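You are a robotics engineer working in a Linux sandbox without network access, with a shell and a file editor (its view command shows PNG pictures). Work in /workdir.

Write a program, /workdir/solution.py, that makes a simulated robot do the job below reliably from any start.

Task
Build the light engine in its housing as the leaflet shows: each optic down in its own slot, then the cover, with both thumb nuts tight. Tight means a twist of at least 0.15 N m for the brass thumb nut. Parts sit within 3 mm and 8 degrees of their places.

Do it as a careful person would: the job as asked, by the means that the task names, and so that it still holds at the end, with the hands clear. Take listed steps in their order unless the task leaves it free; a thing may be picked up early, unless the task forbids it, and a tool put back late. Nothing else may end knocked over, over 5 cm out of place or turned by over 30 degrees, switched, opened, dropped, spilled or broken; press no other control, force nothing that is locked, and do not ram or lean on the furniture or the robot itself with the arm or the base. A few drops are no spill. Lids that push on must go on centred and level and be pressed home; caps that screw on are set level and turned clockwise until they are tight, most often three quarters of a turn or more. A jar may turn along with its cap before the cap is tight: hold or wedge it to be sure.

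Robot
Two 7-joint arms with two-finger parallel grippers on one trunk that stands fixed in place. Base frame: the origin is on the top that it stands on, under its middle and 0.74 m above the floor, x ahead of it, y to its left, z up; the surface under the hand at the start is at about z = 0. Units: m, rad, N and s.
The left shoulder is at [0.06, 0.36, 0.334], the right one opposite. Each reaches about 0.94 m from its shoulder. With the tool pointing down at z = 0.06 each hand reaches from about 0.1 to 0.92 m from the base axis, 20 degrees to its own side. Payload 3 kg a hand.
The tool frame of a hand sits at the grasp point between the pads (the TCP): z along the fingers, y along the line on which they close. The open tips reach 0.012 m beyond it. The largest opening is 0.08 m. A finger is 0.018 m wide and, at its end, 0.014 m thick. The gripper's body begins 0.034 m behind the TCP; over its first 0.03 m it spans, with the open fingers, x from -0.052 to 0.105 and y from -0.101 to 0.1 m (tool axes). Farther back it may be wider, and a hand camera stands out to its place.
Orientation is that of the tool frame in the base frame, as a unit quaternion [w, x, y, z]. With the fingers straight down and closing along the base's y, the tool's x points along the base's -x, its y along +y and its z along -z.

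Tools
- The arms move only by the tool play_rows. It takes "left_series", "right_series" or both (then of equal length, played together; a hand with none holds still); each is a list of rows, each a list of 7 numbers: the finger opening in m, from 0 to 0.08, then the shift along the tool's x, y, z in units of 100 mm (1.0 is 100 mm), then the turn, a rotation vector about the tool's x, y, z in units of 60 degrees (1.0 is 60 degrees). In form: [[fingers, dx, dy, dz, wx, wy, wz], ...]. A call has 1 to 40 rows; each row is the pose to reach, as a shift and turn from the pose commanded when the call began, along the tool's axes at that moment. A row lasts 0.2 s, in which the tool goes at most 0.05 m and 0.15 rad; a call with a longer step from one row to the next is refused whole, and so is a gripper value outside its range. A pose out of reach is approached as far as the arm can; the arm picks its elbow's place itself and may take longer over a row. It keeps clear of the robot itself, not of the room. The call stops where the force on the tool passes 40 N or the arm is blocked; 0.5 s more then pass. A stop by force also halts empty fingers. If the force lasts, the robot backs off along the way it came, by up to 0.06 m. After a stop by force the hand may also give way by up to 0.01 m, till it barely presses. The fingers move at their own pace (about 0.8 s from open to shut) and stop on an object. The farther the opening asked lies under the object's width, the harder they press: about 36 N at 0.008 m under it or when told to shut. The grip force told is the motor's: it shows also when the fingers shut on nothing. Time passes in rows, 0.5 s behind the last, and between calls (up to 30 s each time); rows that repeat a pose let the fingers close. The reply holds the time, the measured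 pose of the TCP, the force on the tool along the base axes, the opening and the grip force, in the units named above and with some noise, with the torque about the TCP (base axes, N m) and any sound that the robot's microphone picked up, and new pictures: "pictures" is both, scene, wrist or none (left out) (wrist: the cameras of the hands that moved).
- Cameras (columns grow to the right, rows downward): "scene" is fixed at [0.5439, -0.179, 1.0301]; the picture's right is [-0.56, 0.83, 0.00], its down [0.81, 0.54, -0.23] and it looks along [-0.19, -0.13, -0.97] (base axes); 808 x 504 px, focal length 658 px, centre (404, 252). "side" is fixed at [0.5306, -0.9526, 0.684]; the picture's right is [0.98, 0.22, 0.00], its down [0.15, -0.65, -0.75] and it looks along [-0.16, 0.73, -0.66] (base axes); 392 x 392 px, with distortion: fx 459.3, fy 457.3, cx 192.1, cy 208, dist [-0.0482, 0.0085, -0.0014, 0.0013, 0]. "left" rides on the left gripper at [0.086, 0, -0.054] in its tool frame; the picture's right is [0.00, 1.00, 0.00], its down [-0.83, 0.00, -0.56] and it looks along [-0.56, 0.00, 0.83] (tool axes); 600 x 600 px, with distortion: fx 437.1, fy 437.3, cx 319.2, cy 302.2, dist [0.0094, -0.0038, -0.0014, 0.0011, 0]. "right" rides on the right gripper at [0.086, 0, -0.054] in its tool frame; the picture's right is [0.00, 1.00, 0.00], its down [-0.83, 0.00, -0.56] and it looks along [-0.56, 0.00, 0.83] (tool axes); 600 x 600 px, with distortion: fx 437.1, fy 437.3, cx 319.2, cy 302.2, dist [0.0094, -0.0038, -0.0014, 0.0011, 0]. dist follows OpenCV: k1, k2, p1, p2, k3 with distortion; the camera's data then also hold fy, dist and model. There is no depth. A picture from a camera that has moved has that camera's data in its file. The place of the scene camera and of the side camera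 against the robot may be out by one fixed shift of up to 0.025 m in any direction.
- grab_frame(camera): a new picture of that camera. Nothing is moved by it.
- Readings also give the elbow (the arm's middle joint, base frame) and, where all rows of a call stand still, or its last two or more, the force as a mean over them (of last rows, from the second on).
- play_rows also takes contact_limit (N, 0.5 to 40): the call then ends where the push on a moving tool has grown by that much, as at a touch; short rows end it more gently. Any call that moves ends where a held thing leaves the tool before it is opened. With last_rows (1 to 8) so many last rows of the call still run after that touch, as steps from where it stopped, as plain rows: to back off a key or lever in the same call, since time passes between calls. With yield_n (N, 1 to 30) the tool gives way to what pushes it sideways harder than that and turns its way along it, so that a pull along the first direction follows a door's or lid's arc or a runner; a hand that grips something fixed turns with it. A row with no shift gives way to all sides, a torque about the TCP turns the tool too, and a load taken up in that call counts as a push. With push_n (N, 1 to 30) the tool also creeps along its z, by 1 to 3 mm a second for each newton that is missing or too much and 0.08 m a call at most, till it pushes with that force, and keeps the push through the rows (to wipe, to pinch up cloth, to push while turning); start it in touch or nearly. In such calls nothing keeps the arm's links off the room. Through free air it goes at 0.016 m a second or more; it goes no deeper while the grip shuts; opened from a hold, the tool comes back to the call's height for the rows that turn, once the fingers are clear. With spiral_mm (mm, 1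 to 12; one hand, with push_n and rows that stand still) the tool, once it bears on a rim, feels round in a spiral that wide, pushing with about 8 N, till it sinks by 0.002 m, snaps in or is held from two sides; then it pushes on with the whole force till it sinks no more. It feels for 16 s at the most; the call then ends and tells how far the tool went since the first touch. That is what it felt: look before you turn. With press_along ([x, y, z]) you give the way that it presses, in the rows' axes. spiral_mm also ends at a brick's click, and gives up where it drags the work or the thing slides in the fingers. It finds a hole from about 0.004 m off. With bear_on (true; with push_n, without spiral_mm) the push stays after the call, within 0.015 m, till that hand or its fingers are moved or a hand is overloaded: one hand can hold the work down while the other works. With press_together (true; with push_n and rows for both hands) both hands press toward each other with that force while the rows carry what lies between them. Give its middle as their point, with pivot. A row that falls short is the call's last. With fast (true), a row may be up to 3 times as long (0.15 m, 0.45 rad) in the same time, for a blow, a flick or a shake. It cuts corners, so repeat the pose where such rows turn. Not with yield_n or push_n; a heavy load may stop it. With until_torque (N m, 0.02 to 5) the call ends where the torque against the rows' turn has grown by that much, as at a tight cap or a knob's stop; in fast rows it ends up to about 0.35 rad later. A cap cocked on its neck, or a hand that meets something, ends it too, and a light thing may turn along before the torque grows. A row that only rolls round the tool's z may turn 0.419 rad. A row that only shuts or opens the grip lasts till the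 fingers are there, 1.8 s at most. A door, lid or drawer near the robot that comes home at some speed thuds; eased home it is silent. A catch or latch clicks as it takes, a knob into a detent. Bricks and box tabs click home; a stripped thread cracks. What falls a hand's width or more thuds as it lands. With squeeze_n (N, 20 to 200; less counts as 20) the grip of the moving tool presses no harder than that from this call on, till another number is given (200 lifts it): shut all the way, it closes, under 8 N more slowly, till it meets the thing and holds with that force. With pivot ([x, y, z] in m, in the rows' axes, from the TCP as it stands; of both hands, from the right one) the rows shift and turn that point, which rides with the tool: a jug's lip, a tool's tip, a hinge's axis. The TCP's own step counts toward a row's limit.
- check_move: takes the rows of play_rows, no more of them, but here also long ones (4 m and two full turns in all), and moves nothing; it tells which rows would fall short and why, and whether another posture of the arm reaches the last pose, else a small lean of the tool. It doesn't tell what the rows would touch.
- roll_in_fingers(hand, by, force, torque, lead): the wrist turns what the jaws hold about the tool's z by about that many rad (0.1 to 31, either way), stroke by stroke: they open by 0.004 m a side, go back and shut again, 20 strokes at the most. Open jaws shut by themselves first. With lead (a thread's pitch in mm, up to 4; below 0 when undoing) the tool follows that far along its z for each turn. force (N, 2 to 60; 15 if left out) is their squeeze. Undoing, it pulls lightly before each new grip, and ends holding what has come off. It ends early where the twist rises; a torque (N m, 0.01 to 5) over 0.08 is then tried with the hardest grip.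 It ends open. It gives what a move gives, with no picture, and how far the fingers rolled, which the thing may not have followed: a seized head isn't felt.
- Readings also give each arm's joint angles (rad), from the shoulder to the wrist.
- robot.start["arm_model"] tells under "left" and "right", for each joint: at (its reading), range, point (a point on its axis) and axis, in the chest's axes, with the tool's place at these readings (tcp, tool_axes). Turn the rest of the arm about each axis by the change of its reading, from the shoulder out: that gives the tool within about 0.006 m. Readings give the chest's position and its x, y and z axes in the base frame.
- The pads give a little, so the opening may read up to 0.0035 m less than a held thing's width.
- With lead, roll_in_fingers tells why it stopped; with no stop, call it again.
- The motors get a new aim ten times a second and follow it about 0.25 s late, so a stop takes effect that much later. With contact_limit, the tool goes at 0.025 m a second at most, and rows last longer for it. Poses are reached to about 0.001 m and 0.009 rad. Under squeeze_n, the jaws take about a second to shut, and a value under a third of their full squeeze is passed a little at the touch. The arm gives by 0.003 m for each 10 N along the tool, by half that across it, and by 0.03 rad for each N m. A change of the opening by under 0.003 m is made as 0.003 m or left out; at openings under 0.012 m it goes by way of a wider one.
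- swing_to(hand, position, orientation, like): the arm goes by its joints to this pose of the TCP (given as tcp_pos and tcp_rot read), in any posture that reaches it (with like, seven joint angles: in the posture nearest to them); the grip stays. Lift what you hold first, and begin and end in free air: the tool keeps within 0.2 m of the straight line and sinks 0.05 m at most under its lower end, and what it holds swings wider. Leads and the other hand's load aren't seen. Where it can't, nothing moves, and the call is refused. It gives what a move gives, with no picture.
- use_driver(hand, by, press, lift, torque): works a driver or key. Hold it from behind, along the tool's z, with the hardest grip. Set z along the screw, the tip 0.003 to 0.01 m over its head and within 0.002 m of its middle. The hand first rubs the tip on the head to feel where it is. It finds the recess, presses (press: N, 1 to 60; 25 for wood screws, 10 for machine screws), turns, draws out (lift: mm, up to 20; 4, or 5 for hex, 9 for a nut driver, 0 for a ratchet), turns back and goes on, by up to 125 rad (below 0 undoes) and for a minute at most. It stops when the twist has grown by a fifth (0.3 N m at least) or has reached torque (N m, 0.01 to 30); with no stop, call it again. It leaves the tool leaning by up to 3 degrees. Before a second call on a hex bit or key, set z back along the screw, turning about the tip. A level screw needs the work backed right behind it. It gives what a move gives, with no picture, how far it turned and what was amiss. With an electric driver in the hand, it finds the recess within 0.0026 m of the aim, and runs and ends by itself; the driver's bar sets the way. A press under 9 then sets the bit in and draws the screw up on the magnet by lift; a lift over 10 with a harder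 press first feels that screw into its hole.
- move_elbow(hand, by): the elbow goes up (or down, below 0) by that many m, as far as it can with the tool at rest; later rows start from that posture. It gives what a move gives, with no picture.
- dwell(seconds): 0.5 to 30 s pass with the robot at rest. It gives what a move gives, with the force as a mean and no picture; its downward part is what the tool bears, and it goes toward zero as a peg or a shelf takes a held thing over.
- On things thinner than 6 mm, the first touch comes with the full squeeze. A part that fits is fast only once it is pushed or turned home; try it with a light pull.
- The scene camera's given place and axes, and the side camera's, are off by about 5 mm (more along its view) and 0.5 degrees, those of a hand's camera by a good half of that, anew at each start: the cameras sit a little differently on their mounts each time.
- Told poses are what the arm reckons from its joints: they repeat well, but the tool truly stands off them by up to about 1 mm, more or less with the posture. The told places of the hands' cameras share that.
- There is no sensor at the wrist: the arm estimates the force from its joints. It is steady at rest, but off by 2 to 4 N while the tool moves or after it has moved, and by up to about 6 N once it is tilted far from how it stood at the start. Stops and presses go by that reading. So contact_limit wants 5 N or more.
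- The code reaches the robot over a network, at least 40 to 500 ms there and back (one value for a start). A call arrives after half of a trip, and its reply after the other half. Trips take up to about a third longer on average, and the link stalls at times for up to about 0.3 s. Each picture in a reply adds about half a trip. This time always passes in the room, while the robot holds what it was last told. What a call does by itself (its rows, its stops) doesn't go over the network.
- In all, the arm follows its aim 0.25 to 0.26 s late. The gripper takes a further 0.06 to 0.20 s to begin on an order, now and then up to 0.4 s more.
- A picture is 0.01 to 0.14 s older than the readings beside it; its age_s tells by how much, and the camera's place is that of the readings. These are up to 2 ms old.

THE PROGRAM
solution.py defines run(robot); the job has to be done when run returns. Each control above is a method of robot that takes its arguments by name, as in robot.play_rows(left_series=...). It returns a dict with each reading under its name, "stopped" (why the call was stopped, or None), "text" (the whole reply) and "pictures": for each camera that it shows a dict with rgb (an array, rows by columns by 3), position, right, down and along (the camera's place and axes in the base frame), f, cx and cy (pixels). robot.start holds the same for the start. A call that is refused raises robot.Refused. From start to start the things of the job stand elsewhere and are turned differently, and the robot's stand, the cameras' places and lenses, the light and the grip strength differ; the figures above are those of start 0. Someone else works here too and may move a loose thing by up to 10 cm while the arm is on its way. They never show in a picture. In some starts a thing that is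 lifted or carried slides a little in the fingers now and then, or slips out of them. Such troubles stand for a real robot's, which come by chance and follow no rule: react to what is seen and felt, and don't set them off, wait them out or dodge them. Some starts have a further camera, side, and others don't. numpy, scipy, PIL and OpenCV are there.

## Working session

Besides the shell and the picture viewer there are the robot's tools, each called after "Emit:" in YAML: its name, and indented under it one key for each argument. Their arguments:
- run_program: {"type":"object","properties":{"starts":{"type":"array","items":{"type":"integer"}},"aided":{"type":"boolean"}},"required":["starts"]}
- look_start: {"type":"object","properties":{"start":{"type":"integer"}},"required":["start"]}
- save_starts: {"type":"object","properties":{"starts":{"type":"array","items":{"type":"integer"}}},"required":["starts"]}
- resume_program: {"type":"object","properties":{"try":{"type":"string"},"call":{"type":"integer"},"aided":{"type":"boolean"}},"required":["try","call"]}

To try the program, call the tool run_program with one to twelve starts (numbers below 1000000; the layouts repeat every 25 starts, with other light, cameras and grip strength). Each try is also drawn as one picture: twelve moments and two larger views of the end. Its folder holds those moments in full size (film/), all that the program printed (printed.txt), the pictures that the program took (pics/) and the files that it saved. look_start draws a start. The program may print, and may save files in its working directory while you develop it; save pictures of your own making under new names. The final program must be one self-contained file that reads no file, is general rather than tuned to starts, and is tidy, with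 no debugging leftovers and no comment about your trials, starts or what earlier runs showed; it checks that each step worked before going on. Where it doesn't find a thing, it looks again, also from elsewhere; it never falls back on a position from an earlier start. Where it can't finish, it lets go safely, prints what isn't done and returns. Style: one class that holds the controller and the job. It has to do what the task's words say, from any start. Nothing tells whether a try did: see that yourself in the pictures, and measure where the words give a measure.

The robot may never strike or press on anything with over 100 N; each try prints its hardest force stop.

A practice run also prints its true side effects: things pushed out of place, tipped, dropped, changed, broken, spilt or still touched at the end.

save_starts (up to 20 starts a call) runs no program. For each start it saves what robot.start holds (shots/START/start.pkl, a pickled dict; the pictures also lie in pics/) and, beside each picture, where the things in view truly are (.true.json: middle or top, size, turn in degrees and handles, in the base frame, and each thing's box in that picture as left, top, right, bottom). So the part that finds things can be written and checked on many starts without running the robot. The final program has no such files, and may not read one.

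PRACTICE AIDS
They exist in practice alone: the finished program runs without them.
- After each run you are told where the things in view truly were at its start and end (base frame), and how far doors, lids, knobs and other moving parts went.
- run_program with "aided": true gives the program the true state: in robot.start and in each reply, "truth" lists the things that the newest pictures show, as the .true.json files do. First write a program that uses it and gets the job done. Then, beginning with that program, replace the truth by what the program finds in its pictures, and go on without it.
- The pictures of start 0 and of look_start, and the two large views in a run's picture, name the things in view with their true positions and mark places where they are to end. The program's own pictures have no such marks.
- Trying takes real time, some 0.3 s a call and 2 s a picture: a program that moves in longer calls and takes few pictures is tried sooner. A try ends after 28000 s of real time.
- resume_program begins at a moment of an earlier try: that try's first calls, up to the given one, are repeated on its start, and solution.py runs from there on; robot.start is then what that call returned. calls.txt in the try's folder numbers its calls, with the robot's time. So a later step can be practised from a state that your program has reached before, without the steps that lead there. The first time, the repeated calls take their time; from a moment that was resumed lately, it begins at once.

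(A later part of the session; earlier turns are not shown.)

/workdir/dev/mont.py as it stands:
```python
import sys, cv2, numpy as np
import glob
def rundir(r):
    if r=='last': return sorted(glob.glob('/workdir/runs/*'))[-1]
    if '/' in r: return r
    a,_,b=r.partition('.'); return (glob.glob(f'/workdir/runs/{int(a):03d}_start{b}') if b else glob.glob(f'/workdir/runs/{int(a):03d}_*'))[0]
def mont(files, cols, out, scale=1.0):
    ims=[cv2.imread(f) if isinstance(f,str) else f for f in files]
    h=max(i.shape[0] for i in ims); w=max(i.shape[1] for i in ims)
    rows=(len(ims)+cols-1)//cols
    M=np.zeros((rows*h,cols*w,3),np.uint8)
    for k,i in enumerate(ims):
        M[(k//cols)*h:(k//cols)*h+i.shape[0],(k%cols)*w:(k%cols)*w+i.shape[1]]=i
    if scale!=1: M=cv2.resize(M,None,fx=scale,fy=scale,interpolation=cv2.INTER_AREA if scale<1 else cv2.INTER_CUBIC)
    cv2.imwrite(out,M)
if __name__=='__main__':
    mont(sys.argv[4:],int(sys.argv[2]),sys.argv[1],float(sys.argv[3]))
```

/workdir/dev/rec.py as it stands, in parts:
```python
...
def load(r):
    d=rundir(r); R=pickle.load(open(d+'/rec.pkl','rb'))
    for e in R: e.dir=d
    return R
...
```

```bash
cd /workdir && cat src/f_job.py
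```

```text
    # -------- finding what is lost

    @staticmethod
    def lose(part, *guesses):
        """Strikes a part off the map; the guesses are poses to try first, the likeliest in front."""
        part.guesses, part.pose, part.holder, part.place = list(guesses), None, None, None

    def look_round(self, target, range_, twists):
        """Takes up to three pictures of a point from different sides."""
        wishes = [(range_, 10, twist) for twist in twists]
        wishes += [(range_ + 60, CAMERA_TILT, 0), (range_ + 130, 10, -60), (range_ + 130, 10, 60)]
        arms, views = sorted(self.arms, key=lambda arm: arm is not self.active), []
        for arm, wish in product(arms, wishes):
            poses = [pose for pose in self.view_poses(arm, target, *wish)
                     if all(distance(pose @ HAND_CAMERA, view.frame) > 50 for view in views)]
            if poses and len(views) < 2:
                self.calibrate(arm)
            if arm.calibrated:
                views += filter(None, [self.look_from(arm, poses)])
            if len(views) == 3:
                break
        return views

    def sight_rack(self, views):
        found = fit(views, self.form_of(self.rack), self.rack.pose, (2, 2, .5, 0, 0, 1),
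                    self.clutter(self.rack, *self.riders(self.rack)))
        log("rack", found.support, found.count, found.pose)  #DEV
        if found.count > 150:
            self.put(self.rack, found.pose if found.support > .55 else None)

    def unexplained(self, views):
        """The views without what the map accounts for."""
        filled = self.clutter(self.housing, self.rack, *(part for part in self.parts if part.name == "cover"))
        return [masked(view, joined([filled, view.robot]), self.clutter()) for view in views]

    def examine(self, part, centre):
        """Seeks a part, lying any way, round a spot; a find has to hold in three more pictures."""
        form, range_ = part.form, 200 + .6 * np.ptp(part.form.points)
        views = self.look_round(centre, range_, (-100, 0, 100))
        if views and self.rack.pose is not None:
            self.sight_rack(views)
        views = self.unexplained(views)
        found = settle(views, form, part.guesses, self.clutter())
        if views and found.share < .75:
            found = settle(views, form, part.guesses + any_poses(views, form, centre, self.clutter()), self.clutter())
            log("candidate", part.name, len(views), found.share, found.proof, found.pose)  #DEV
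            if found.share > .5:
                views += self.unexplained(self.look_round(carry(found.pose, form.middle), range_ - 40, (130, 40, -50)))
                found = settle(views, form, [found.pose], self.clutter())
        log("examined", part.name, len(views), found.share, found.proof, found.pose)  #DEV
        if found.share > .6 and found.proof > 15:
            self.put_found(part, found.pose)

    def put_found(self, part, pose):
        """Enters a part into the map: in its holder or a slot if it sits there, else as it lies."""
        if part.name in PLATES and "panel" not in part.name and part.guesses:
            pose = top_foremost(part.form, pose, part.guesses[0])
        if not part.form.period:
            pose = pose @ turn("z", np.degrees(np.arctan2(-pose[2, 0], pose[2, 1])))
        flat = [laid(part.form, pose, height) for height in SURFACES]
        part.pose = next((rest for rest in flat if sits_at(part, pose, rest)), pose)
        if part.home is not None and self.rack.pose is not None and sits_at(part, pose, self.rack.pose @ part.home):
            part.pose, part.holder = self.rack.pose @ part.home, part.home
        for name, place in self.undone():
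            if name == part.name != "nut" and sits_at(part, pose, self.housing.pose @ place):
                part.pose, part.place = self.housing.pose @ place, place
        part.exact = True

    def find(self, thing):
        """Seeks a thing where it was last, then from high up, then spot by spot from close by."""
        last = thing.guesses[0] if thing.guesses else self.housing.pose
        x, y, _ = carry(inv(self.housing.pose) @ last, thing.form.middle)
        steps = sorted(product(range(-1000, 1001, 200), repeat=2), key=norm)
        spots = [carry(self.housing.pose, (x + dx, y + dy, 15)) for dx, dy in steps
                 if thing is not self.rack and (dx == dy == 0 or -680 < x + dx < 520 and -260 < y + dy < 340)]
        if spots and thing.guesses:
            self.examine(thing, spots[0])
        if thing.pose is None:
            self.search(last[:3, 3])
        for spot in spots:
            if thing.pose is None:
                self.examine(thing, spot)
        if thing.pose is None:
            raise LookupError(f"the {thing.name} is not to be found")

    # -------- planning

    def takes(self, part, pose, grips, leeway=0.0):
        """Those grips with which an arm can get at a part in a pose, each with its cost."""
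        for arm in self.arms:
            gap_at, twist = self.room(arm, part, *self.arms), polar(arm, arm.pose)[3]
            bother = 10 * (arm is not self.active) + 30 * (not arm.calibrated)
            for grip in grips:
                tool = pose @ grip.pose
                cost = bother + grip.cost + effort(arm, tool, grip.width + 6, gap_at, leeway)
                if cost < np.inf:
                    cost += sum(4 + 10 * (angle(tool, failed.tool) < 10) for failed in self.failures if failed.arm is arm)
                    yield Record(cost=cost + .01 * abs(polar(arm, tool)[3] - twist),
                                 arm=arm, part=part, grip=grip, tool=tool, gap_at=gap_at)

    @staticmethod
    def options(takes, goals):
        """The takes, each with the two goals at which it can leave the part most easily."""
        fitting = (take for take in takes if goals and above_table(goals[0] @ take.grip.pose, take.grip.width + 6))
        for take in islice(fitting, 150):
            arm, grip = take.arm, take.grip
            costs = [take.cost + effort(arm, goal @ grip.pose, grip.width + 6, take.gap_at)
                     + .03 * norm(polar(arm, goal @ grip.pose)[3:] - polar(arm, take.tool)[3:]) for goal in goals]
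            for index in np.argsort(costs)[:2]:
                if costs[index] < np.inf:
                    yield Record(**{**vars(take), "cost": costs[index], "goal": goals[index]})

    def plan(self, takes, goals):
        """The easiest option that has free ways to the part and on to its goal, with reach to spare."""
        tried = []
        for plan in sorted(self.options(takes, goals), key=lambda option: option.cost):
            arm, part, grip, take, put = plan.arm, plan.part, plan.grip, plan.tool, plan.goal @ plan.grip.pose
            if len(tried) == 20 or any(other.arm is arm and angle(other.tool, take) + angle(other.goal, plan.goal) < 10
                                       for other in tried):
                continue
            tried.append(plan)
            self.take_over(arm)
            gap_at = self.room(arm, part)
            ready, clear = take @ shift(z=-STAND_OFF), put @ shift(z=-STAND_OFF)
            lifted, hover = shift(z=LIFT) @ take, shift(z=LIFT) @ put
            legs = [self.way_to(arm, ready), between(ready, take), *around(take), between(take, lifted),
                    route(arm, lifted, hover, lambda pose: gap_at(pose, grip.width, part, inv(grip.pose))),
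                    between(hover, put), *around(put), between(put, clear)]
            log("option", arm.side, part.name, plan.cost, ps(grip.pose), all(legs), polar(arm, take).round().astype(int).tolist(), polar(arm, put).round().astype(int).tolist())  #DEV
            if all(legs) and self.in_reach(arm, *legs):
                plan.way = legs[0]
                plan.spare = 24 if min(gap_at(take, grip.width + wider) for wider in (6, 24)) > 6 else 6
                plan.spare = plan.spare if above_table(take, grip.width + plan.spare) else 6
                return plan
        return None

    def free_spots(self, part, rest):
        """Places on the bench, handy for an arm, each with the part's poses that fit there."""
        others = joined([self.clutter(part), self.body(*self.arms), self.bounds()])
        spots = carry(self.housing.pose, list(product(range(-420, 301, 30), range(-180, 241, 30), [0])))
        ranked = []
        for x, y, _ in spots:
            awkward = min(abs(norm((x, y) - arm.shoulder[:2]) - 480) for arm in self.arms)
            free = clearance((shift(x, y, 30)[None], np.full((1, 3), 5)), others, 70)
            ranked.append((.1 * norm((x, y) - self.housing.pose[:2, 3]) + .2 * awkward - free, x, y))
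        chosen = [part.pose[:2, 3]]
        for _, *spot in sorted(ranked):
            if all(norm(np.subtract(spot, other)) > 70 for other in chosen) and len(chosen) < 10:
                poses = [level(*spot, 0, yaw) @ rest for yaw in range(0, 360, 30)]
                poses = [pose for pose in poses if clearance(boxes_of(part.form, pose), others) > 15]
                if poses:
                    chosen.append(spot)
                    yield poses

    def shifts(self, part, aims, leeway=0.0):
        """Plans that move a part to a free spot; each aim is a way to lie and a test for the pose."""
        takes = self.takes(part, part.pose, loose_grips(part.form, part.pose), leeway)
        takes = sorted(takes, key=lambda take: take.cost)
        log("takes", part.name, leeway, len(takes))  #DEV
        for rest, serves in aims if takes else ():
            for end in tipped(part.form, rest):
                if any(above_table(end @ take.grip.pose, take.grip.width + 6) for take in takes):
                    for poses in self.free_spots(part, rest):
                        yield self.plan(takes, [pose @ inv(rest) @ end for pose in poses if serves(pose)])

    def aims(self, part, goals):
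        """How to leave a part on the bench: fit to be built in, fit to be stood up, or just in the open."""
        upright, *lying = rests_of(part.form)
        yield upright, lambda pose: any(self.options(self.takes(part, pose, firm_grips(part.name)), goals))
        if slant(part.pose) > 30:
            for rest in lying:
                grips = [grip for grip in loose_grips(part.form, rest)
                         if any(above_table(end @ grip.pose, grip.width + 6) for end in tipped(part.form, upright))]
                yield rest, lambda pose: any(self.takes(part, pose, grips))
            yield from ((rest, np.any) for rest in lying)

    def clearing(self, part, pose, others):
        """Plans that take away those of the other parts that are near a pose of a part."""
        gaps = [(clearance(boxes_of(other.form, other.pose), boxes_of(part.form, pose), 100), other)
                for other in without(others, [part]) if other.pose is not None]
        for gap, other in sorted(gaps, key=lambda pair: pair[0]):
            if gap < 100:
                yield from self.shifts(other, [(rest, np.any) for rest in rests_of(other.form)])

    def detours(self, part, goals):
        """Plans that bring a part nearer to being built in, the most direct ones first."""
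        loose = [other for other in self.parts if other.place is None]
        if not any(self.takes(part, goals[0], firm_grips(part.name))):
            yield from self.clearing(part, goals[0], loose)
        yield from self.shifts(part, self.aims(part, goals))
        yield from self.clearing(part, part.pose, loose)
        if len(self.failures) < 3:
            yield from self.shifts(part, self.aims(part, goals), 2.5)
        yield from self.clearing(part, part.pose, [other for other in without(self.parts, loose) if other.name in PLATES])

    def plan_step(self, part, place):
        """Plans to build a part in, or else a move on the bench that leads up to that."""
        goals = likes_of(part, self.housing.pose @ place)
        plan = slant(part.pose) < 2 and self.plan(self.takes(part, part.pose, firm_grips(part.name)), goals)
        if plan:
            return plan, True
        for plan in filter(None, self.detours(part, goals)):
            return plan, False
        raise RuntimeError(f"no hand can get at the {part.name}")

    # -------- handling

    def approach(self, plan):
        """Goes to the part, makes sure that it is where the plan has it and measures it anew."""
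        arm, part, expected = plan.arm, plan.part, plan.part.pose
        arm.gap = 80.0
        if not self.play(arm, plan.way):
            raise RuntimeError(f"the arm was stopped on its way to the {part.name}")
        view = self.look(arm)
        if part.holder is not None:
            self.sight_rack([view])
        if part.pose is not None:
            slack = np.array((.4, .4, 0, 0, 0, .7) if part.exact else (3, 3, 0, 0, 0, 3))
            found = fit([view], part.form, part.pose, slack * (1, 1, 1, 1, 1, part.form.period > 0), self.clutter(part))
            log("locate", part.name, found.support, found.count, found.pose, inv(part.pose) @ found.pose)  #DEV
            if found.support > (.35 if part.exact else .5):
                part.pose = found.pose
            elif found.count > 25 or not part.exact:
                self.lose(part, expected)
        if part.pose is None or distance(part.pose, expected) > 6:
            raise RuntimeError(f"the {part.name} is not where it was")

    def take(self, plan):
        arm, part, grip = plan.arm, plan.part, plan.grip
        tool = part.pose @ grip.pose
        self.set_gap(arm, grip.width + plan.spare)
        self.glide(arm, tool @ shift(z=-26))
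        if self.glide(arm, tool, 3, contact_limit=TOUCH) or distance(arm.pose, tool) < 2.5:
            self.set_gap(arm, 0, squeeze_n=SQUEEZE)
        log("gripped", arm.opening, arm.force, inv(tool) @ arm.pose)  #DEV
        if not grip.least - 3 < arm.opening < grip.width + 1.5:
            self.let_go(arm, grip.width + plan.spare)
            self.lose(part, part.pose)
            raise RuntimeError(f"the fingers did not close on the {part.name}")
        off = step_of(inv(arm.pose) @ tool) * (1, 0, 1, 0, 1, 0)
        arm.load, arm.held, arm.width = part, nudge(off) @ inv(grip.pose), min(arm.opening, grip.least)
        part.holder, part.exact = None, False
        if not self.glide(arm, shift(z=LIFT) @ arm.pose, 5, contact_limit=2 * TOUCH) and arm.touched:
            raise RuntimeError(f"the {part.name} does not come free")

    def let_go(self, arm, gap):
        arm.load = arm.held = None
        self.set_gap(arm, gap)
        self.glide(arm, arm.pose @ shift(z=-STAND_OFF), 12)

    def lower(self, arm, goal, rim):
        """Lets the load down on its goal until it touches; gives the height that is left."""
        tool = goal @ inv(arm.held)
        for _ in range(3):
            poses = between(arm.pose, shift(z=arm.pose[2, 3] - tool[2, 3]) @ tool, 2)
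            for height, pace in ((rim + 2, 2.5), (rim - 3, 1.2), (3, 2.5), (-1, .9)):
                if -1 <= height < poses[-1][2, 3] - tool[2, 3]:
                    poses += between(poses[-1], shift(z=height) @ tool, pace)
            self.play(arm, poses, contact_limit=TOUCH)
            *aside, height = (arm.pose - tool)[:3, 3]
            log("lowered", height, inv(tool) @ arm.pose, arm.force, arm.joints[:4])  #DEV
            if norm(aside) < 2.5 and (arm.touched or height < 1.5):
                return height
            self.glide(arm, shift(z=5) @ arm.pose, 6)
        raise RuntimeError(f"the arm does not get the {arm.load.name} to its place")

    def wiggle(self, arm, radius):
        """Presses the load down lightly while moving it in small circles."""
        rock = radius * 21 / max(21, arm.load.form.points[:, 0].max())
        centre = shift(*arm.pose[:3, 3])
        poses = [centre @ level(radius * np.cos(1.05 * row), radius * np.sin(1.05 * row), 0, rock * np.sin(.6 * row))
                 @ inv(centre) @ arm.pose for row in range(12)]
        self.play(arm, poses + [arm.pose], push_n=6, press_along=(-arm.pose[2, :3]).tolist())

    def feel_rim(self, arm, goal, depth):
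        """Sets the load on the rim beside its place; that tells how far it has slid in the fingers."""
        self.glide(arm, shift(z=LIFT) @ goal @ inv(arm.held), 6)
        height = self.lower(arm, goal @ shift(y=3.2), depth)
        self.glide(arm, shift(z=5) @ arm.pose, 6)
        return height

    def sight_place(self, arm, goal):
        """Corrects a goal in the housing by how the housing shows from just above it."""
        covered = joined([self.clutter(self.housing), boxes_of(arm.load.form, arm.pose @ arm.held)])
        found = fit([self.look(arm)], HOUSING, self.housing.pose, (.8, .8, .5, 0, 0, .15), covered)
        log("housing", found.support, found.count, inv(goal) @ found.pose @ inv(self.housing.pose) @ goal)  #DEV
        return found.pose @ inv(self.housing.pose) @ goal if found.support > .6 else goal

    def insert(self, arm, goal):
        """Lowers the load into its place, feeling round where it meets the rim."""
        name, depth = arm.load.name, KINDS[arm.load.name].depth
        rim = height = self.lower(arm, goal, depth)
        for radius in (1, 1.2, 0, 1, 1.7, 2.4, None):
            if height < min(2.5, depth / 2) or rim - height > max(depth - 4.5, depth / 2):
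                return
            if radius is None:
                raise RuntimeError(f"the {name} does not go into its place")
            if radius:
                self.wiggle(arm, radius)
            else:
                rim = self.feel_rim(arm, goal, depth)
            height = self.lower(arm, goal, depth)

    def tighten(self, arm, seat):
        """Runs a nut down its stud until, twice in a row, the twist has risen to the torque."""
        nut, height, stops = arm.load, THREAD_HEIGHT, 0
        nut.pose, arm.load, arm.held = seat, None, None
        for turns in (.5, *[4.9] * 7):
            reply = self.note(self.robot.roll_in_fingers(
                hand=arm.side, by=2 * np.pi * turns, lead=THREAD_PITCH, torque=TORQUE))
            arm.gap = arm.opening
            found = fit([self.look(arm)], nut.form, seat @ shift(z=height), (1, 1, 2, 0, 0, 0), joined([]))
            height = found.pose[2, 3] - seat[2, 3]
            log("nut", found.support, found.count, inv(seat) @ found.pose, inv(seat) @ arm.pose)  #DEV
            if found.support < .5:
                raise RuntimeError("the nut is not on its stud")
            stops = stops + 1 if "rose to the torque" in str(reply["stopped"]) and height < 3.5 else 0
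            if stops == 2:
                return
            centred = level(*seat[:2, 3], found.pose[2, 3] + NUT_PINCH, yaw_of(arm.pose @ DOWN)) @ DOWN
            self.glide(arm, centred, 3, contact_limit=TOUCH)
        raise RuntimeError("the nut does not get tight")

    def set_down(self, arm, goal):
        """Lets the load down on the bench; a touch that comes early has to come again."""
        if self.lower(arm, goal, 0) > 2:
            self.lower(arm, goal, 0)

    def set_aside(self, plan):
        """Gets rid of a load gently: on a free spot of the bench, or else right where it is."""
        arm, part = plan.arm, plan.part
        self.glide(arm, shift(z=LIFT) @ arm.pose, 5, contact_limit=2 * TOUCH)
        rest = max(rests_of(part.form), key=lambda pose: pose[2, :3] @ (arm.pose @ arm.held)[2, :3])
        for poses in () if arm.touched else self.free_spots(part, rest):
            for option in self.options([plan], poses):
                if self.travel(arm, shift(z=LIFT) @ option.goal @ plan.grip.pose):
                    self.set_down(arm, option.goal)
                    return
        self.glide(arm, shift(z=-arm.pose[2, 3]) @ arm.pose, 2.5, contact_limit=TOUCH)

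    def check_seat(self, views, part):
        """Looks whether a part sits in its place; if that is in doubt, it counts as lost."""
        sway = min(3, 200 / np.ptp(part.form.points))
        found = fit(views, part.form, part.pose, (1.5, 1.5, 3, sway, sway, sway), self.clutter(part))
        log("seat", part.name, len(views), found.support, found.share, found.count, inv(part.pose) @ found.pose)  #DEV
        if found.share < .6 or not sits_at(part, found.pose, part.pose):
            self.lose(part, part.pose)

    def build_in(self, arm, goal):
        seat = self.sight_place(arm, goal)
        if arm.load.name == "nut":
            self.insert(arm, seat @ shift(z=THREAD_HEIGHT))
            self.tighten(arm, seat)
        else:
            self.insert(arm, seat)

    def move(self, plan, leave):
        """Takes a part, carries it to the plan's goal and leaves it there; the hand ends empty."""
        arm, part = plan.arm, plan.part
        self.approach(plan)
        origin = part.pose
        try:
            self.take(plan)
            if not any(self.travel(arm, shift(z=LIFT) @ plan.goal @ plan.grip.pose) for _ in range(2)):
                raise RuntimeError(f"the arm was stopped while it carried the {part.name}")
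            leave(arm, plan.goal)
        except (RuntimeError, self.robot.Refused):
            if part.pose is not None:
                with suppress(RuntimeError, self.robot.Refused):
                    if arm.load:
                        self.set_aside(plan)
                self.lose(part, sunk(part.form, arm.pose @ inv(plan.grip.pose), self.clutter(part)), origin, plan.goal)
                self.let_go(arm, max(arm.gap, plan.grip.width + 6))
            raise
        part.pose = plan.goal
        self.let_go(arm, max(arm.gap, plan.grip.width + 6))

    # -------- the job

    def advance(self, part, place):
        """Builds a part in, or brings it a step nearer to that."""
        self.unwind(self.active)
        plan, final = self.plan_step(part, place)
        arm = plan.arm
        if not arm.calibrated:
            self.calibrate(arm)
            return
        self.failures.append(plan)
        self.move(plan, self.build_in if final else self.set_down)
        self.failures.pop()
        if not final:
            self.lose(plan.part, laid(plan.part.form, plan.goal))
            return
        part.place = place
        if part.name != "nut":
            twist, views = polar(arm, arm.pose)[3], [self.look(arm)]
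            views += filter(None, [self.look_at(arm, carry(part.pose, part.form.middle), 140 + .7 * np.ptp(part.form.points),
                                                10, twist - np.copysign(70, twist))])
            self.check_seat(views, part)

    def undone(self):
        return [(name, place) for name, place in STEPS if all(part.place is not place for part in self.parts)]

    def do_step(self, name, place):
        self.failures, trouble = [], f"the {name} was moved too often"
        for _ in range(ATTEMPTS):
            try:
                snap(self)  #DEV
                spare = [part for part in self.parts if part.name == name and part.place is None]
                spare.sort(key=lambda part: (part.holder is not None, part.pose is None))
                for thing in self.missing():
                    if thing.pose is None and (thing.guesses or thing is self.rack or spare and thing is spare[0]):
                        self.find(thing)
                if any(part.place is place for part in self.parts):
                    return
                if spare[0].pose is not None and spare[0].place is None:
                    self.advance(spare[0], place)
            except (RuntimeError, self.robot.Refused) as setback:
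                log("SETBACK", setback)  #DEV
                trouble = setback
        raise RuntimeError(trouble)

    def inspect(self):
        """Looks over all the optics once more."""
        views = self.look_round(carry(self.housing.pose, (-60, 30, 30)), 330, (-100, 0, 100))
        for part in self.parts:
            if views and part.place is not None:
                self.check_seat(views, part)

    def survey(self):
        self.find_housing()
        self.find_leaflet()
        self.calibrate(self.main)
        self.search(carry(self.housing.pose, (-60, 190, 0)))
        for t in self.things:  #DEV
            if t.holder is None: log("MAP", t.name, t.pose)  #DEV

    def build(self):
        try:
            self.survey()
            for step in STEPS[:OPTICS]:
                log("STEP", step[0])  #DEV
                self.do_step(*step)
            self.inspect()
            for step in self.undone():
                log("STEP", step[0])  #DEV
                self.do_step(*step)
        except (RuntimeError, LookupError, self.robot.Refused) as trouble:
            log("GAVEUP", _tb.format_exc())  #DEV
            print(f"Stopped: {trouble}. Not done: {', '.join(name for name, _ in self.undone())}.")
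        else:
            print("All optics sit in their slots, the cover is on and both thumb nuts are tight.")
        with suppress(self.robot.Refused):
            if self.active:
                self.park(self.active)


def run(robot):
    LightEngineBuilder(robot).build()
```

```bash
cd /workdir && cat dev/lg.sh; ls; ls runs* 2>/dev/null | tail -5; W=260 bash dev/lg.sh 027.8 "" 240 273
```

```text
#!/bin/bash
# lg.sh run.start regex [from] [to]
d=$(python3 -c "import sys; sys.path.insert(0,'/workdir/dev'); from mont import rundir; print(rundir('$1'))")
grep -E "^[0-9]+ ($2)" $d/log.txt | awk -v a=${3:-0} -v b=${4:-99999} '$1>=a && $1<=b' | sed -E 's/-?\b0\.00\b/0/g' | cut -c1-${W:-170}
build.py
dev
keep
pics
runs
shots
solution.py
src
start0
view
026_start1
026_start12
026_start8
026_start9
027_start8
243 examined blue panel 6 0.72 183.14 [390.03 -26.50 2.65 | -89.11 -0.17 -179.90]
243 found blue panel slant 90 [-149.61 179.96 3.33]   truth 0.1 90
243 takes blue panel 0 71
243 option left blue panel 89.65 [0 -13.50 48.00 | 180.00 47.00 -90.00] True [-53, 546, 17, 8, 26, 34] [-51, 575, 48, 66, 17, -44]
246 locate blue panel 0.80 169 [389.98 -26.32 3.10 | -90.00 0 179.94] [0.05 0 -0.18 | 0 0.16 0]
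250 gripped 16.80 [-3.70 -1.30 -0.30] [-0.06 0.67 -0.06 | 0.16 -0.21 0.09]
254 STOP stopped in row 4 (left hand): the arm was blocked (forearm on something outside); the commanded pose is now the measured one
254 extra {'the left forearm leant on something, up to 23 N': ''}
254 lowered 30.62 [-22.48 -0.91 -20.78 | -0.12 -0.02 -0.08] [0.80 0.90 0.20] [-0.206, 0.904, 1.072, 2.302]
256 STOP stopped in row 3 (left hand): the arm was blocked (forearm on something outside); the commanded pose is now the measured one
256 extra {'the left forearm leant on something, up to 33 N': ''}
256 lowered 36.32 [-26.86 -1.21 -24.44 | 0.02 -0.04 -0.03] [0.40 1.10 0.40] [-0.211, 0.888, 1.082, 2.306]
258 STOP stopped in row 3 (left hand): the arm was blocked (forearm on something outside); the commanded pose is now the measured one
258 extra {'the left forearm leant on something, up to 24 N': ''}
258 lowered 41.72 [-30.67 -1.22 -28.28 | 0.02 -0.04 -0.03] [-0.30 0.60 -1.30] [-0.215, 0.871, 1.087, 2.309]
260 STOP stopped in row 3 (left hand): the arm was blocked (forearm on something outside); the commanded pose is now the measured one
260 extra {'the left forearm leant on something, up to 17 N': ''}
262 STOP stopped in row 2 (left hand): the arm was blocked (forearm on something outside); the commanded pose is now the measured one
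262 extra {'the left forearm leant on something, up to 29 N': ''}
264 STOP stopped in row 2 (left hand): the arm was blocked; the commanded pose is now the measured one
264 extra {'the left forearm leant on something, up to 42 N': ''}
266 STOP stopped in row 3 (left hand): the arm was blocked (forearm on something outside); the commanded pose is now the measured one
266 extra {'the left forearm leant on something, up to 57 N': ''}
268 STOP stopped in row 2 (left hand): the arm was blocked (forearm on something outside); the commanded pose is now the measured one
268 extra {'the left forearm leant on something, up to 33 N': ''}
270 extra {'the left forearm leant on something, up to 30 N': ''}
271 lowered 0.22 [-0.66 -0.09 0.39 | 0.06 0.02 -0.18] [0.60 1.50 1.50] [0.785, 1.536, 0.929, 0.883]
273 SETBACK the arm does not get the blue panel to its place
```

```bash
cd /workdir && W=200 bash dev/lg.sh 027.8 "seat" ; cat dev/hooks.py; cat dev/x7.py dev/_rate.py
```

```text
141 seat prism 2 0.94 0.91 384 [0.47 0.57 0.50 | 0.73 -0.01 0]
161 seat red panel 2 0.90 0.73 267 [0.45 -0.74 0.37 | -0.65 -0.04 -1.23]
179 seat green panel 2 0.91 0.84 207 [0.02 -0.13 0.55 | -0.86 -0.37 1.08]
307 seat blue panel 2 0.81 0.72 205 [0.81 -1.37 0.80 | -1.90 -0.12 -0.06]
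329 seat mirror 2 0.90 0.84 173 [0.52 1.35 0.24 | 2.85 0.05 -0.05]
349 seat mirror 2 0.84 0.79 175 [0.76 0.12 0.69 | -0.04 -0.05 -0.21]
367 seat mirror 2 0.89 0.82 179 [-0.52 -0.82 0.72 | 0.70 0.28 0.10]
442 seat relay lens 2 0.98 0.84 136 [-0.13 -0.23 0.52 | 0.12 -0.14 -0.28]
492 seat pink splitter 2 0.88 0.72 179 [0.14 1.65 0.25 | 1.67 -0.83 -1.24]
512 seat yellow splitter 2 0.92 0.80 179 [0.13 -0.35 0.54 | 0.29 -0.11 0.32]
554 seat lens array 2 0.82 0.75 170 [0.25 0.39 0.90 | -0.08 -0.36 -0.44]
592 seat lens array 2 0.96 0.89 162 [0.44 -1.99 0.49 | -3.00 0.02 0.12]
730 seat ultraviolet filter 2 0.92 0.86 143 [-0.82 1.61 0.23 | 2.09 0.25 -0.27]
841 seat condenser 2 0.71 0.67 180 [0.27 -0.13 4.34 | -0.17 0.41 -0.02]
874 seat converter 2 0.87 0.79 145 [0.19 0.28 0.21 | 0.10 0.63 0.55]


# ---- development hooks
import pickle as _pk, time as _tm, traceback as _tb
_REC = []; _N = Record(calls=0, pic=0, t=0.0, t0=_tm.process_time(), truth=None)
_LOG = open("log.txt", "w")
def _f(a):
    if isinstance(a, (float, np.floating)): return "%.2f" % a
    if isinstance(a, np.ndarray): return ps(a) if a.shape == (4, 4) else "[" + " ".join("%.2f" % x for x in a.ravel()) + "]"
    return str(a)
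def log(*a):
    _LOG.write("%d %s\n" % (_N.calls, " ".join(map(_f, a)))); _LOG.flush()
def ps(T):
    e = Rotation.from_matrix(T[:3, :3]).as_euler('xyz', degrees=True); return '[%.2f %.2f %.2f | %.2f %.2f %.2f]' % (*T[:3, 3], *e)
def _slim(v):
    return Record(**{k: x for k, x in vars(v).items() if k not in ("image", "mask")})
_fit0, _detect0, _view0 = fit, detect, LightEngineBuilder.view_of
def _name(form):
    for n, k in KINDS.items():
        if k.shape is form: return n
    return "housing" if form is HOUSING else "leaflet" if form is LEAFLET else "rack"
def fit(views, form, pose, slack, covered, axes=np.eye(4)):
    r = _fit0(views, form, pose, slack, covered, axes)
    _REC.append(Record(op="fit", call=views[-1].call, name=_name(form), views=[_slim(v) for v in views], form=form if _name(form) == "rack" else None, pose=pose, slack=slack, covered=tuple(c.astype(np.float32) for c in covered), axes=axes, out=r.pose, support=r.support, count=r.count))
    return r
def detect(view, form, centre, radius, covered, *a):
    r = _detect0(view, form, centre, radius, covered, *a)
    _REC.append(Record(op="detect", call=view.call, name=_name(form), views=[_slim(view)], form=form if _name(form) == "rack" else None, centre=centre, radius=radius, covered=tuple(c.astype(np.float32) for c in covered), args=a, out=r))
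    return r
def _view(self, picture, arm=None):
    v = _view0(self, picture, arm); v.call = _N.calls; v.sum = int(v.image.astype(np.int64).sum()); v.tool = arm.pose if arm else None
    return v
LightEngineBuilder.view_of = _view
class _Spy:
    def __init__(s, r): s.r = r; s.start = r.start; s.Refused = r.Refused
    def __getattr__(s, n):
        def call(**k):
            _N.calls += 1
            try: r = getattr(s.r, n)(**k)
            except s.r.Refused as e:
                log("REFUSED", n, str(e)[:200]); raise
            if r.get("stopped"): log("STOP", "touch" if "as much as was asked" in r["stopped"] else r["stopped"])
            if n == "check_move" and "short" in r["text"]: log("short", r["text"][r["text"].find("("):][:120])
            if n == "roll_in_fingers": log("roll", r["fingers rolled"], r["strokes"], r.get("sound", ""))
            elif n != "check_move" and n != "grab_frame":
                x = {a: b for a, b in r.items() if a not in s.start and "mean" not in a and "so far" not in a and "allow" not in a and "stopped in" not in a}
                if x: log("extra", x)
            _N.t = r.get("time", _N.t); _N.truth = r.get("truth") or _N.truth
            return r
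        return call
_SNAP = {}
def snap(b):
    forms = [t.form for t in b.things]
    for t in b.things: t.form = None
    _SNAP[_N.calls] = _pk.dumps({k: v for k, v in vars(b).items() if k not in ("robot", "failures") and not callable(v)})
    for t, f in zip(b.things, forms): t.form = f
def restore(b, blob):
    import zlib, base64
    vars(b).update(_pk.loads(zlib.decompress(base64.b85decode(blob))))
    for t in b.things: t.form = KINDS[t.name].shape if t.name in KINDS else {"housing": HOUSING, "rack": RACK, "leaflet": LEAFLET}[t.name]
    b.note(b.robot.dwell(seconds=.5))
def run(robot):
    b = LightEngineBuilder(_Spy(robot))
    try: DEV_MAIN(b) if "DEV_MAIN" in globals() else b.build()
    except Exception: log("CRASH", _tb.format_exc()); print(_tb.format_exc().splitlines()[-1])
    log("END sim", _N.t, "cpu", _tm.process_time() - _N.t0)
    _pk.dump(_SNAP, open("snap.pkl", "wb"))
    _pk.dump(_REC, open("rec.pkl", "wb"))
_found0 = LightEngineBuilder.put_found
def _found(self, part, pose):
    _found0(self, part, pose); m = carry(part.pose, part.form.middle)
    c = [(norm(1000 * np.array(t["centre"]) - m), t.get("tilt", 0)) for t in _N.truth or [] if part.name.split()[0] in t["name"] and "centre" in t]
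    log("found", part.name, "slant %.0f" % slant(part.pose), carry(inv(self.housing.pose), m), "holder" * (part.holder is not None), "placed" * (part.place is not None), "truth %.1f %s" % min(c) if c else "")
LightEngineBuilder.put_found = _found
# whole job, but the fingers are opened on purpose once for some parts, to exercise the recovery
def DEV_MAIN(b):
    dice=np.random.default_rng(int(abs(b.robot.start["left_tcp_pos"][0])*1e4)+int(np.sum(b.robot.start["pictures"]["scene"]["rgb"])%1000)); done=[]; play0=b.play; take0=b.take; todo=Record(n=None)
    def take(plan):
        take0(plan); arm=plan.arm
        if any(plan.part is p for p in done): return
        done.append(plan.part)
        if dice.random()>RATE: return
        way=b.way_to(arm,shift(z=LIFT)@plan.goal@plan.grip.pose)
        if way:
            k=int(dice.uniform(-.2,1.2)*len(way))
            if k>0: b.play(arm,way[:k])
        log("DROP",plan.part.name,inv(b.housing.pose)@arm.pose@arm.held)
        arm.load=None; b.set_gap(arm,plan.grip.width+10); raise RuntimeError("let fall")
    b.take=take; b.build()
RATE=.4
```

```bash
cd /workdir && ls runs/027_start8 runs/027_start8/film; sed -n 244,256p runs/027_start8/calls.txt | cut -c1-400; W=230 bash dev/lg.sh 027.8 "MAP|leaflet|unw"; W=230 bash dev/lg.sh 027.8 "lowered|option" 180 300; ls dev
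```

```text
runs/027_start8:
calls.txt
film
film.png
log.txt
pics
printed.txt
rec.pkl
snap.pkl
solution.py

runs/027_start8/film:
00_0s.png
01_46s.png
02_120s.png
03_209s.png
04_361s.png
05_586s.png
06_940s.png
07_1182s.png
08_1474s.png
09_1818s.png
10_2373s.png
11_2815s.png
244 443.9 s check_move
245 447.5 s play_rows
246 447.5 s grab_frame
247 449.6 s play_rows
248 450.6 s play_rows
249 453.1 s play_rows
250 454.5 s play_rows
251 456.6 s play_rows
252 456.8 s check_move
253 462.2 s play_rows
254 464.3 s play_rows
255 465.3 s play_rows
256 467.1 s play_rows
16 leaflet 2 0.65 280 [31.61 218.61 3.10 | 0 0 -12.19]
53 MAP housing [368.72 -284.68 0.18 | 0.06 0.01 -45.18]
53 MAP leaflet [545.65 -151.72 3.10 | 0 0 -57.41]
53 MAP rack [502.35 -483.53 0 | 0 0 -17.86]
53 MAP cover [204.86 112.71 0 | 0 0 143.98]
53 MAP objective [204.69 -146.82 0 | 0 0 62.10]
53 MAP prism [223.61 -369.26 0 | 0 0 44.78]
53 MAP nut [171.84 -260.06 0 | 0 0 16.87]
53 MAP nut [159.28 -210.62 0 | 0 0 11.25]
113 unwind [0.354, 1.272, 1.162, 1.442, -0.794, 1.009, -1.14] [146.69 77.45 -101.88]
117 unwound [1.234, -0.478, -0.45, 2.381, -0.215, 1.203, 0.187] [0.77 0.22 -0.60 | 0.07 -0.15 -0.10]
282 unwind [0.459, 0.956, 1.089, 1.347, -0.84, 1.206, -0.016] [118.85 42.19 -56.37]
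286 unwound [1.232, -0.478, -0.449, 2.381, -0.216, 1.199, 0.185] [-0.02 0.38 -0.10 | 0.03 -0.25 -0.10]
307 unwind [-0.62, -0.497, 1.157, 2.902, 0.574, 0.695, -1.084] [-55.24 131.88 -33.00]
311 unwound [-0.403, -0.428, 0.12, 2.382, 0.052, 1.183, -0.047] [0.05 -0.32 -0.10 | 0.11 -0.02 -0.05]
420 unwind [-0.789, 0.592, 1.477, 2.501, -1.127, 0.784, -1.595] [118.64 -136.37 -55.49]
424 unwound [-0.403, -0.426, 0.122, 2.381, 0.054, 1.187, -0.045] [-0.05 0.43 0 | 0.02 0.11 -0.05]
512 unwind [-0.661, -0.34, 1.339, 2.848, 0.387, 0.431, -1.792] [-60.15 93.10 -19.87]
516 unwound [-0.408, -0.429, 0.124, 2.384, 0.058, 1.178, -0.051] [-0.16 -0.37 0.10 | -0.16 -0.33 -0.05]
819 unwind [-0.991, 0.213, 2.211, 2.716, -0.089, 0.695, 0.792] [52.17 17.49 -5.66]
823 unwound [1.225, -0.469, -0.44, 2.375, -0.213, 1.208, 0.185] [-0.11 -0.33 -0.20 | -0.21 0.08 -0.10]
850 unwind [1.997, 0.717, -1.056, 1.923, 0.874, 1.122, 0.518] [-130.93 -74.44 -48.93]
854 unwound [1.262, -0.482, -0.471, 2.377, -0.23, 1.208, 0.195] [0.45 -0.30 0.10 | -0.19 -0.17 0.16]
1218 unwind [-0.063, 0.569, 1.415, 2.398, -0.578, 0.864, 1.262] [163.60 35.17 -49.90]
1222 unwound [1.237, -0.475, -0.454, 2.377, -0.215, 1.204, 0.185] [-0.35 0.01 0.20 | 0.11 -0.04 -0.10]
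212 option left blue panel 54.91 [0 13.85 10.47 | -180.00 66.46 90.00] True [-75, 688, 18, 106, -13, 7] [-50, 516, 17, 5, 15, 18]
223 lowered 0.16 [-0.12 0.16 -0.23 | 0.22 0.07 0.13] [-1.80 -0.10 2.40] [0.562, 0.675, 0.379, 2.011]
243 option left blue panel 89.65 [0 -13.50 48.00 | 180.00 47.00 -90.00] True [-53, 546, 17, 8, 26, 34] [-51, 575, 48, 66, 17, -44]
254 lowered 30.62 [-22.48 -0.91 -20.78 | -0.12 -0.02 -0.08] [0.80 0.90 0.20] [-0.206, 0.904, 1.072, 2.302]
256 lowered 36.32 [-26.86 -1.21 -24.44 | 0.02 -0.04 -0.03] [0.40 1.10 0.40] [-0.211, 0.888, 1.082, 2.306]
258 lowered 41.72 [-30.67 -1.22 -28.28 | 0.02 -0.04 -0.03] [-0.30 0.60 -1.30] [-0.215, 0.871, 1.087, 2.309]
271 lowered 0.22 [-0.66 -0.09 0.39 | 0.06 0.02 -0.18] [0.60 1.50 1.50] [0.785, 1.536, 0.929, 0.883]
288 option right blue panel 60.93 [0 3.00 29.00 | -180.00 0 -90.00] True [-22, 312, 29, -83, 0, 0] [18, 304, 41, 72, 0, 0]
_blob.py
_rate.py
base.py
blob.py
cal0.py
cal6.npy
cal6.pkl
cam.py
drops.py
dry.py
dry2.sh
dry3.py
dry4.sh
ed.py
full.py
hooks.py
knurl.py
lay.py
layouts.pkl
lg.sh
mont.py
o2.py
o3.py
o4.py
off.py
ortho.py
rec.py
show.py
t1.py
t10.py
t11.py
t11.sh
t12.py
t13.py
t14.py
t2.py
t3.py
t4.py
t5.py
t6.py
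t7.py
t8.py
t9.py
w2.py
w3.py
why.py
x1.py
x2.py
x3.py
x4.py
x5.py
x6.py
x7.py
```

```bash
cd /workdir && W=230 bash dev/lg.sh 027.8 "" 795 812; W=230 bash dev/lg.sh 027.8 "" 876 890; grep -h "leant" runs/*/log.txt | wc -l; grep -l "leant" runs/*/log.txt; cat runs/027_start8/printed.txt | tail -20
```

```text
796 locate condenser 1.00 116 [232.84 -186.07 4.00 | -90.00 0 -150.04] [0 0 -0.39 | 0 -0.11 0]
800 gripped 34.80 [-0.70 -0.30 1.00] [0.35 -0.10 0.27 | 0.04 0.32 0]
804 extra {'the left forearm leant on something, up to 11 N': ''}
805 STOP stopped in row 6 (left hand): the arm was blocked (forearm on something outside); the commanded pose is now the measured one
805 extra {'the left forearm leant on something, up to 47 N': ''}
805 lowered 25.82 [22.21 -0.37 -13.25 | 0.09 -0.36 0.03] [1.60 -0.30 -1.70] [-0.248, 0.784, 0.972, 2.576]
807 lowered -0.08 [-0.05 0.48 0.08 | 0.19 0.24 0.28] [2.00 1.40 3.90] [-0.197, 0.86, 0.902, 2.541]
877 locate objective 0.58 244 [158.20 -116.74 38.42 | 176.70 0 -120.14] [0.45 0.27 0.02 | 0 -0.02 0.38]
881 gripped 43.80 [1.60 0.70 1.30] [0.16 -0.07 -0.13 | -0.42 0.16 -0.14]
882 STOP stopped in row 6 (right hand): the arm was blocked (arm near the robot's body); the commanded pose is now the measured one
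886 lowered 0.95 [-0.81 -0.02 -0.49 | -0.35 -0.32 0.20] [-1.30 -2.30 2.20] [0.449, 0.545, -0.504, 2.313]
12
runs/020_start5/log.txt
runs/027_start8/log.txt
solution.py:1455: UserWarning: Gimbal lock detected. Setting third angle to zero since it is not possible to uniquely determine all angles.
  yield self.plan(takes, [pose @ inv(rest) @ end for pose in poses if serves(pose)])
Stopped: the objective was moved too often. Not done: lens array, objective, cover, nut, nut.
```

```bash
cd /workdir && cat dev/_blob.py | cut -c1-100; cat dev/blob.py; cat dev/dry.py; ls shots | head -40; python3 - <<'E'
import pickle
s=pickle.load(open('/workdir/shots/8/start.pkl','rb'))
import pprint
pprint.pprint(s['arm_model'],width=200)
print({k:v for k,v in s.items() if k not in('pictures','arm_model','text')})
E
```

```text
BLOB=b'c%02yd0f=i79L<`z!8L>PgE2u1zYV;#ab7z4@_XRQFzXCf4&x%Su!M;S<EbmfPyP%p0*NxC@rpaUvX)*KFNTH;?io}0QI
# blob.py run.start call  -> dev/_blob.py
import sys,pickle,zlib,base64; sys.path.insert(0,'/workdir/dev')
from mont import rundir
S=pickle.load(open(rundir(sys.argv[1])+'/snap.pkl','rb')); c=int(sys.argv[2])
if c not in S: print(sorted(S)); sys.exit(1)
open('/workdir/dev/_blob.py','w').write('BLOB=%r\n'%base64.b85encode(zlib.compress(S[c])))
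# kinematic dry run of the planner on the saved layouts
import sys,glob,pickle,time,os
os.environ['OMP_NUM_THREADS']='1'
L=[]
def log(*a): L.append(a)
def snap(b): pass
exec(''.join(l for f in sorted(glob.glob('/workdir/src/[a-z]_*.py')) for l in open(f)))
np.set_printoptions(precision=1,suppress=True,linewidth=170)
def ps(T):
    e=Rotation.from_matrix(T[:3,:3]).as_euler('xyz',degrees=True); return '[%.0f %.0f %.0f | %.0f %.0f %.0f]'%(*T[:3,3],*e)
class Dry(LightEngineBuilder):
    rows=0
    def play(s,arm,poses,**k):
        arm.pose=poses[-1]; arm.elbow=posture(arm,arm.pose).elbow; arm.opening=arm.gap or s.w; s.rows+=len(poses)+4; return True
    def in_reach(s,*a): return True
    def look(s,arm): return None
    def approach(s,plan): plan.arm.gap=80.; s.play(plan.arm,plan.way)
    def move(s,plan,leave): s.w=plan.grip.width; plan.final=leave==s.build_in; s.plans.append((plan.part.name,plan,L[-1])); return super().move(plan,leave)
    def lose(s,p,*g): p.pose=g[0]; p.holder=p.place=None
    def sight_place(s,arm,g): return g
    def insert(s,arm,g): s.lower(arm,g,0)
    def tighten(s,*a): return True
    def look_at(s,*a): return None
    def check_seat(s,*a): return True
    def unwind(s,a): pass
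    def calibrate(s,a): a.calibrated=True
LAY=pickle.load(open('/workdir/dev/layouts.pkl','rb'))
def make(n):
    b=Dry(Record(start=pickle.load(open(f'/workdir/shots/{n}/start.pkl','rb')),Refused=KeyError)); b.plans=[]
    for t,p in zip(b.things,LAY[n]): t.pose=p if p is not None else LAY[n][0]@shift(-400,100)
    b.main=min(b.arms,key=lambda arm:norm(arm.shoulder-b.housing.pose[:3,3]))
    for arm in b.arms: b.play(arm,[from_polar(arm,(polar(arm,arm.pose)[0],330,560,-arm.twist,0,0))])
    b.take_over(b.main); b.main.calibrated=True; return b
if __name__=='__main__':
    sel=[STEPS[int(i)] for i in sys.argv[2].split(',')] if len(sys.argv)>2 else STEPS
    for n in eval(sys.argv[1]):
        b=make(n); t=time.time(); out=[]
        for step in STEPS:
            name,place=step; part=next(p for p in b.parts if p.name==name and p.place is None); k=len(b.plans)
            if any(step is x for x in sel):
                try:
                    for _ in range(6):
                        if part.place is None: b.advance(part,place)
                    if part.place is None: raise RuntimeError('loop')
                except RuntimeError as e: out.append('FAIL:'+name)
            if part.place is None: part.place=place; part.holder=None; part.pose=b.housing.pose@place; b.active.load=None
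            for nm,pl,lg in b.plans[k:]:
                if not pl.final or lg[3]>45 or pl.arm is not b.main: out.append('%s%s%s:%.0f'%(nm[:5],'' if pl.final else '>','' if pl.arm is b.main else '*',lg[3]))
        print(n,'%.0fs'%(time.time()-t),*out,flush=True)
0
1
10
11
12
13
14
15
16
17
18
19
2
20
21
22
23
24
3
4
5
6
7
8
9
{'left': {'at': [0.64752, 0.08552, 0.07714, 2.04169, -0.00768, 1.01508, 0.72833],
          'axis': [[0.0, 0.0, -1.0], [0.6032, 0.7976, 0.0], [-0.0681, 0.0515, -0.9963], [0.6626, 0.7489, -0.0066], [-0.6338, 0.5654, 0.5279], [0.6657, 0.7463, -0.0001], [0.0004, -0.0002, 1.0]],
          'point': [[0.06, 0.36, 0.0], [0.06, 0.36, 0.0], [0.0815, 0.3437, 0.3149], [0.1431, 0.2892, 0.3079], [0.4193, 0.0436, 0.1752], [0.4193, 0.0436, 0.1752], [0.485, -0.015, 0.0682]],
          'range': [[-2.86234, 2.86234], [-1.72788, 1.72788], [-2.86234, 2.86234], [0.10472, 3.03687], [-2.86234, 2.86234], [-0.57596, 3.12414], [-3.64774, 2.07694]],
          'slides': [False, False, False, False, False, False, False],
          'tcp': [0.4849, -0.0149, -0.0318],
          'tool_axes': [[-1.0, 0.0001, 0.0004], [0.0001, 1.0, 0.0002], [-0.0004, 0.0002, -1.0]]},
 'right': {'at': [-0.26651, -0.52308, -0.00122, 2.53631, 0.0, 1.12783, -0.26721],
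           'axis': [[0.0, 0.0, 1.0], [0.2634, 0.9647, 0.0], [-0.4819, 0.1316, 0.8663], [0.2645, 0.9644, 0.0006], [0.8716, -0.2387, -0.4281], [0.2645, 0.9644, 0.0007], [0.0008, 0.0005, -1.0]],
           'point': [[0.06, -0.36, 0.0], [0.06, -0.36, 0.0], [-0.0923, -0.3184, 0.2738], [-0.0234, -0.3373, 0.315], [0.3454, -0.4384, 0.2252], [0.3454, -0.4384, 0.2252], [0.4303, -0.4616, 0.1182]],
           'range': [[-2.86234, 2.86234], [-1.72788, 1.72788], [-2.86234, 2.86234], [0.10472, 3.03687], [-2.86234, 2.86234], [-0.57596, 3.12414], [-3.64774, 2.07694]],
           'slides': [False, False, False, False, False, False, False],
           'tcp': [0.4304, -0.4616, 0.0182],
           'tool_axes': [[-1.0, 0.0005, -0.0008], [0.0005, 1.0, 0.0005], [0.0008, 0.0005, -1.0]]}}
{'stopped': None, 'time': 0.0, 'left_tcp_pos': [0.4849, -0.0151, 0.3021], 'left_tcp_rot': [0.0, 0.0, 1.0, 0.0], 'left_wrist_force': [0.0, 0.0, 0.0], 'left_ft_torque': [0.0, 0.0, 0.0], 'left_finger_gap': 0.0801, 'left_grasp_force': 0.1, 'left_joint angles': [0.648, 0.086, 0.077, 2.042, -0.007, 1.016, 0.728], 'left_elbow': [0.143, 0.2891, 0.642], 'right_tcp_pos': [0.4303, -0.4615, 0.3522], 'right_tcp_rot': [0.0, 0.0, 1.0, 0.0], 'right_wrist_force': [0.0, 0.0, 0.0], 'right_ft_torque': [0.0, 0.0, 0.0], 'right_finger_gap': 0.0801, 'right_grasp_force': 0.1, 'right_joint angles': [-0.267, -0.524, -0.002, 2.536, 0.0, 1.127, -0.267], 'right_elbow': [-0.0229, -0.3369, 0.649], 'chest position': [0.0001, 0.0001, 0.3341], 'chest axes': [[1.0, -0.0002, 0.0], [0.0002, 1.0, 0.0], [0.0, 0.0, 1.0]]}
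```

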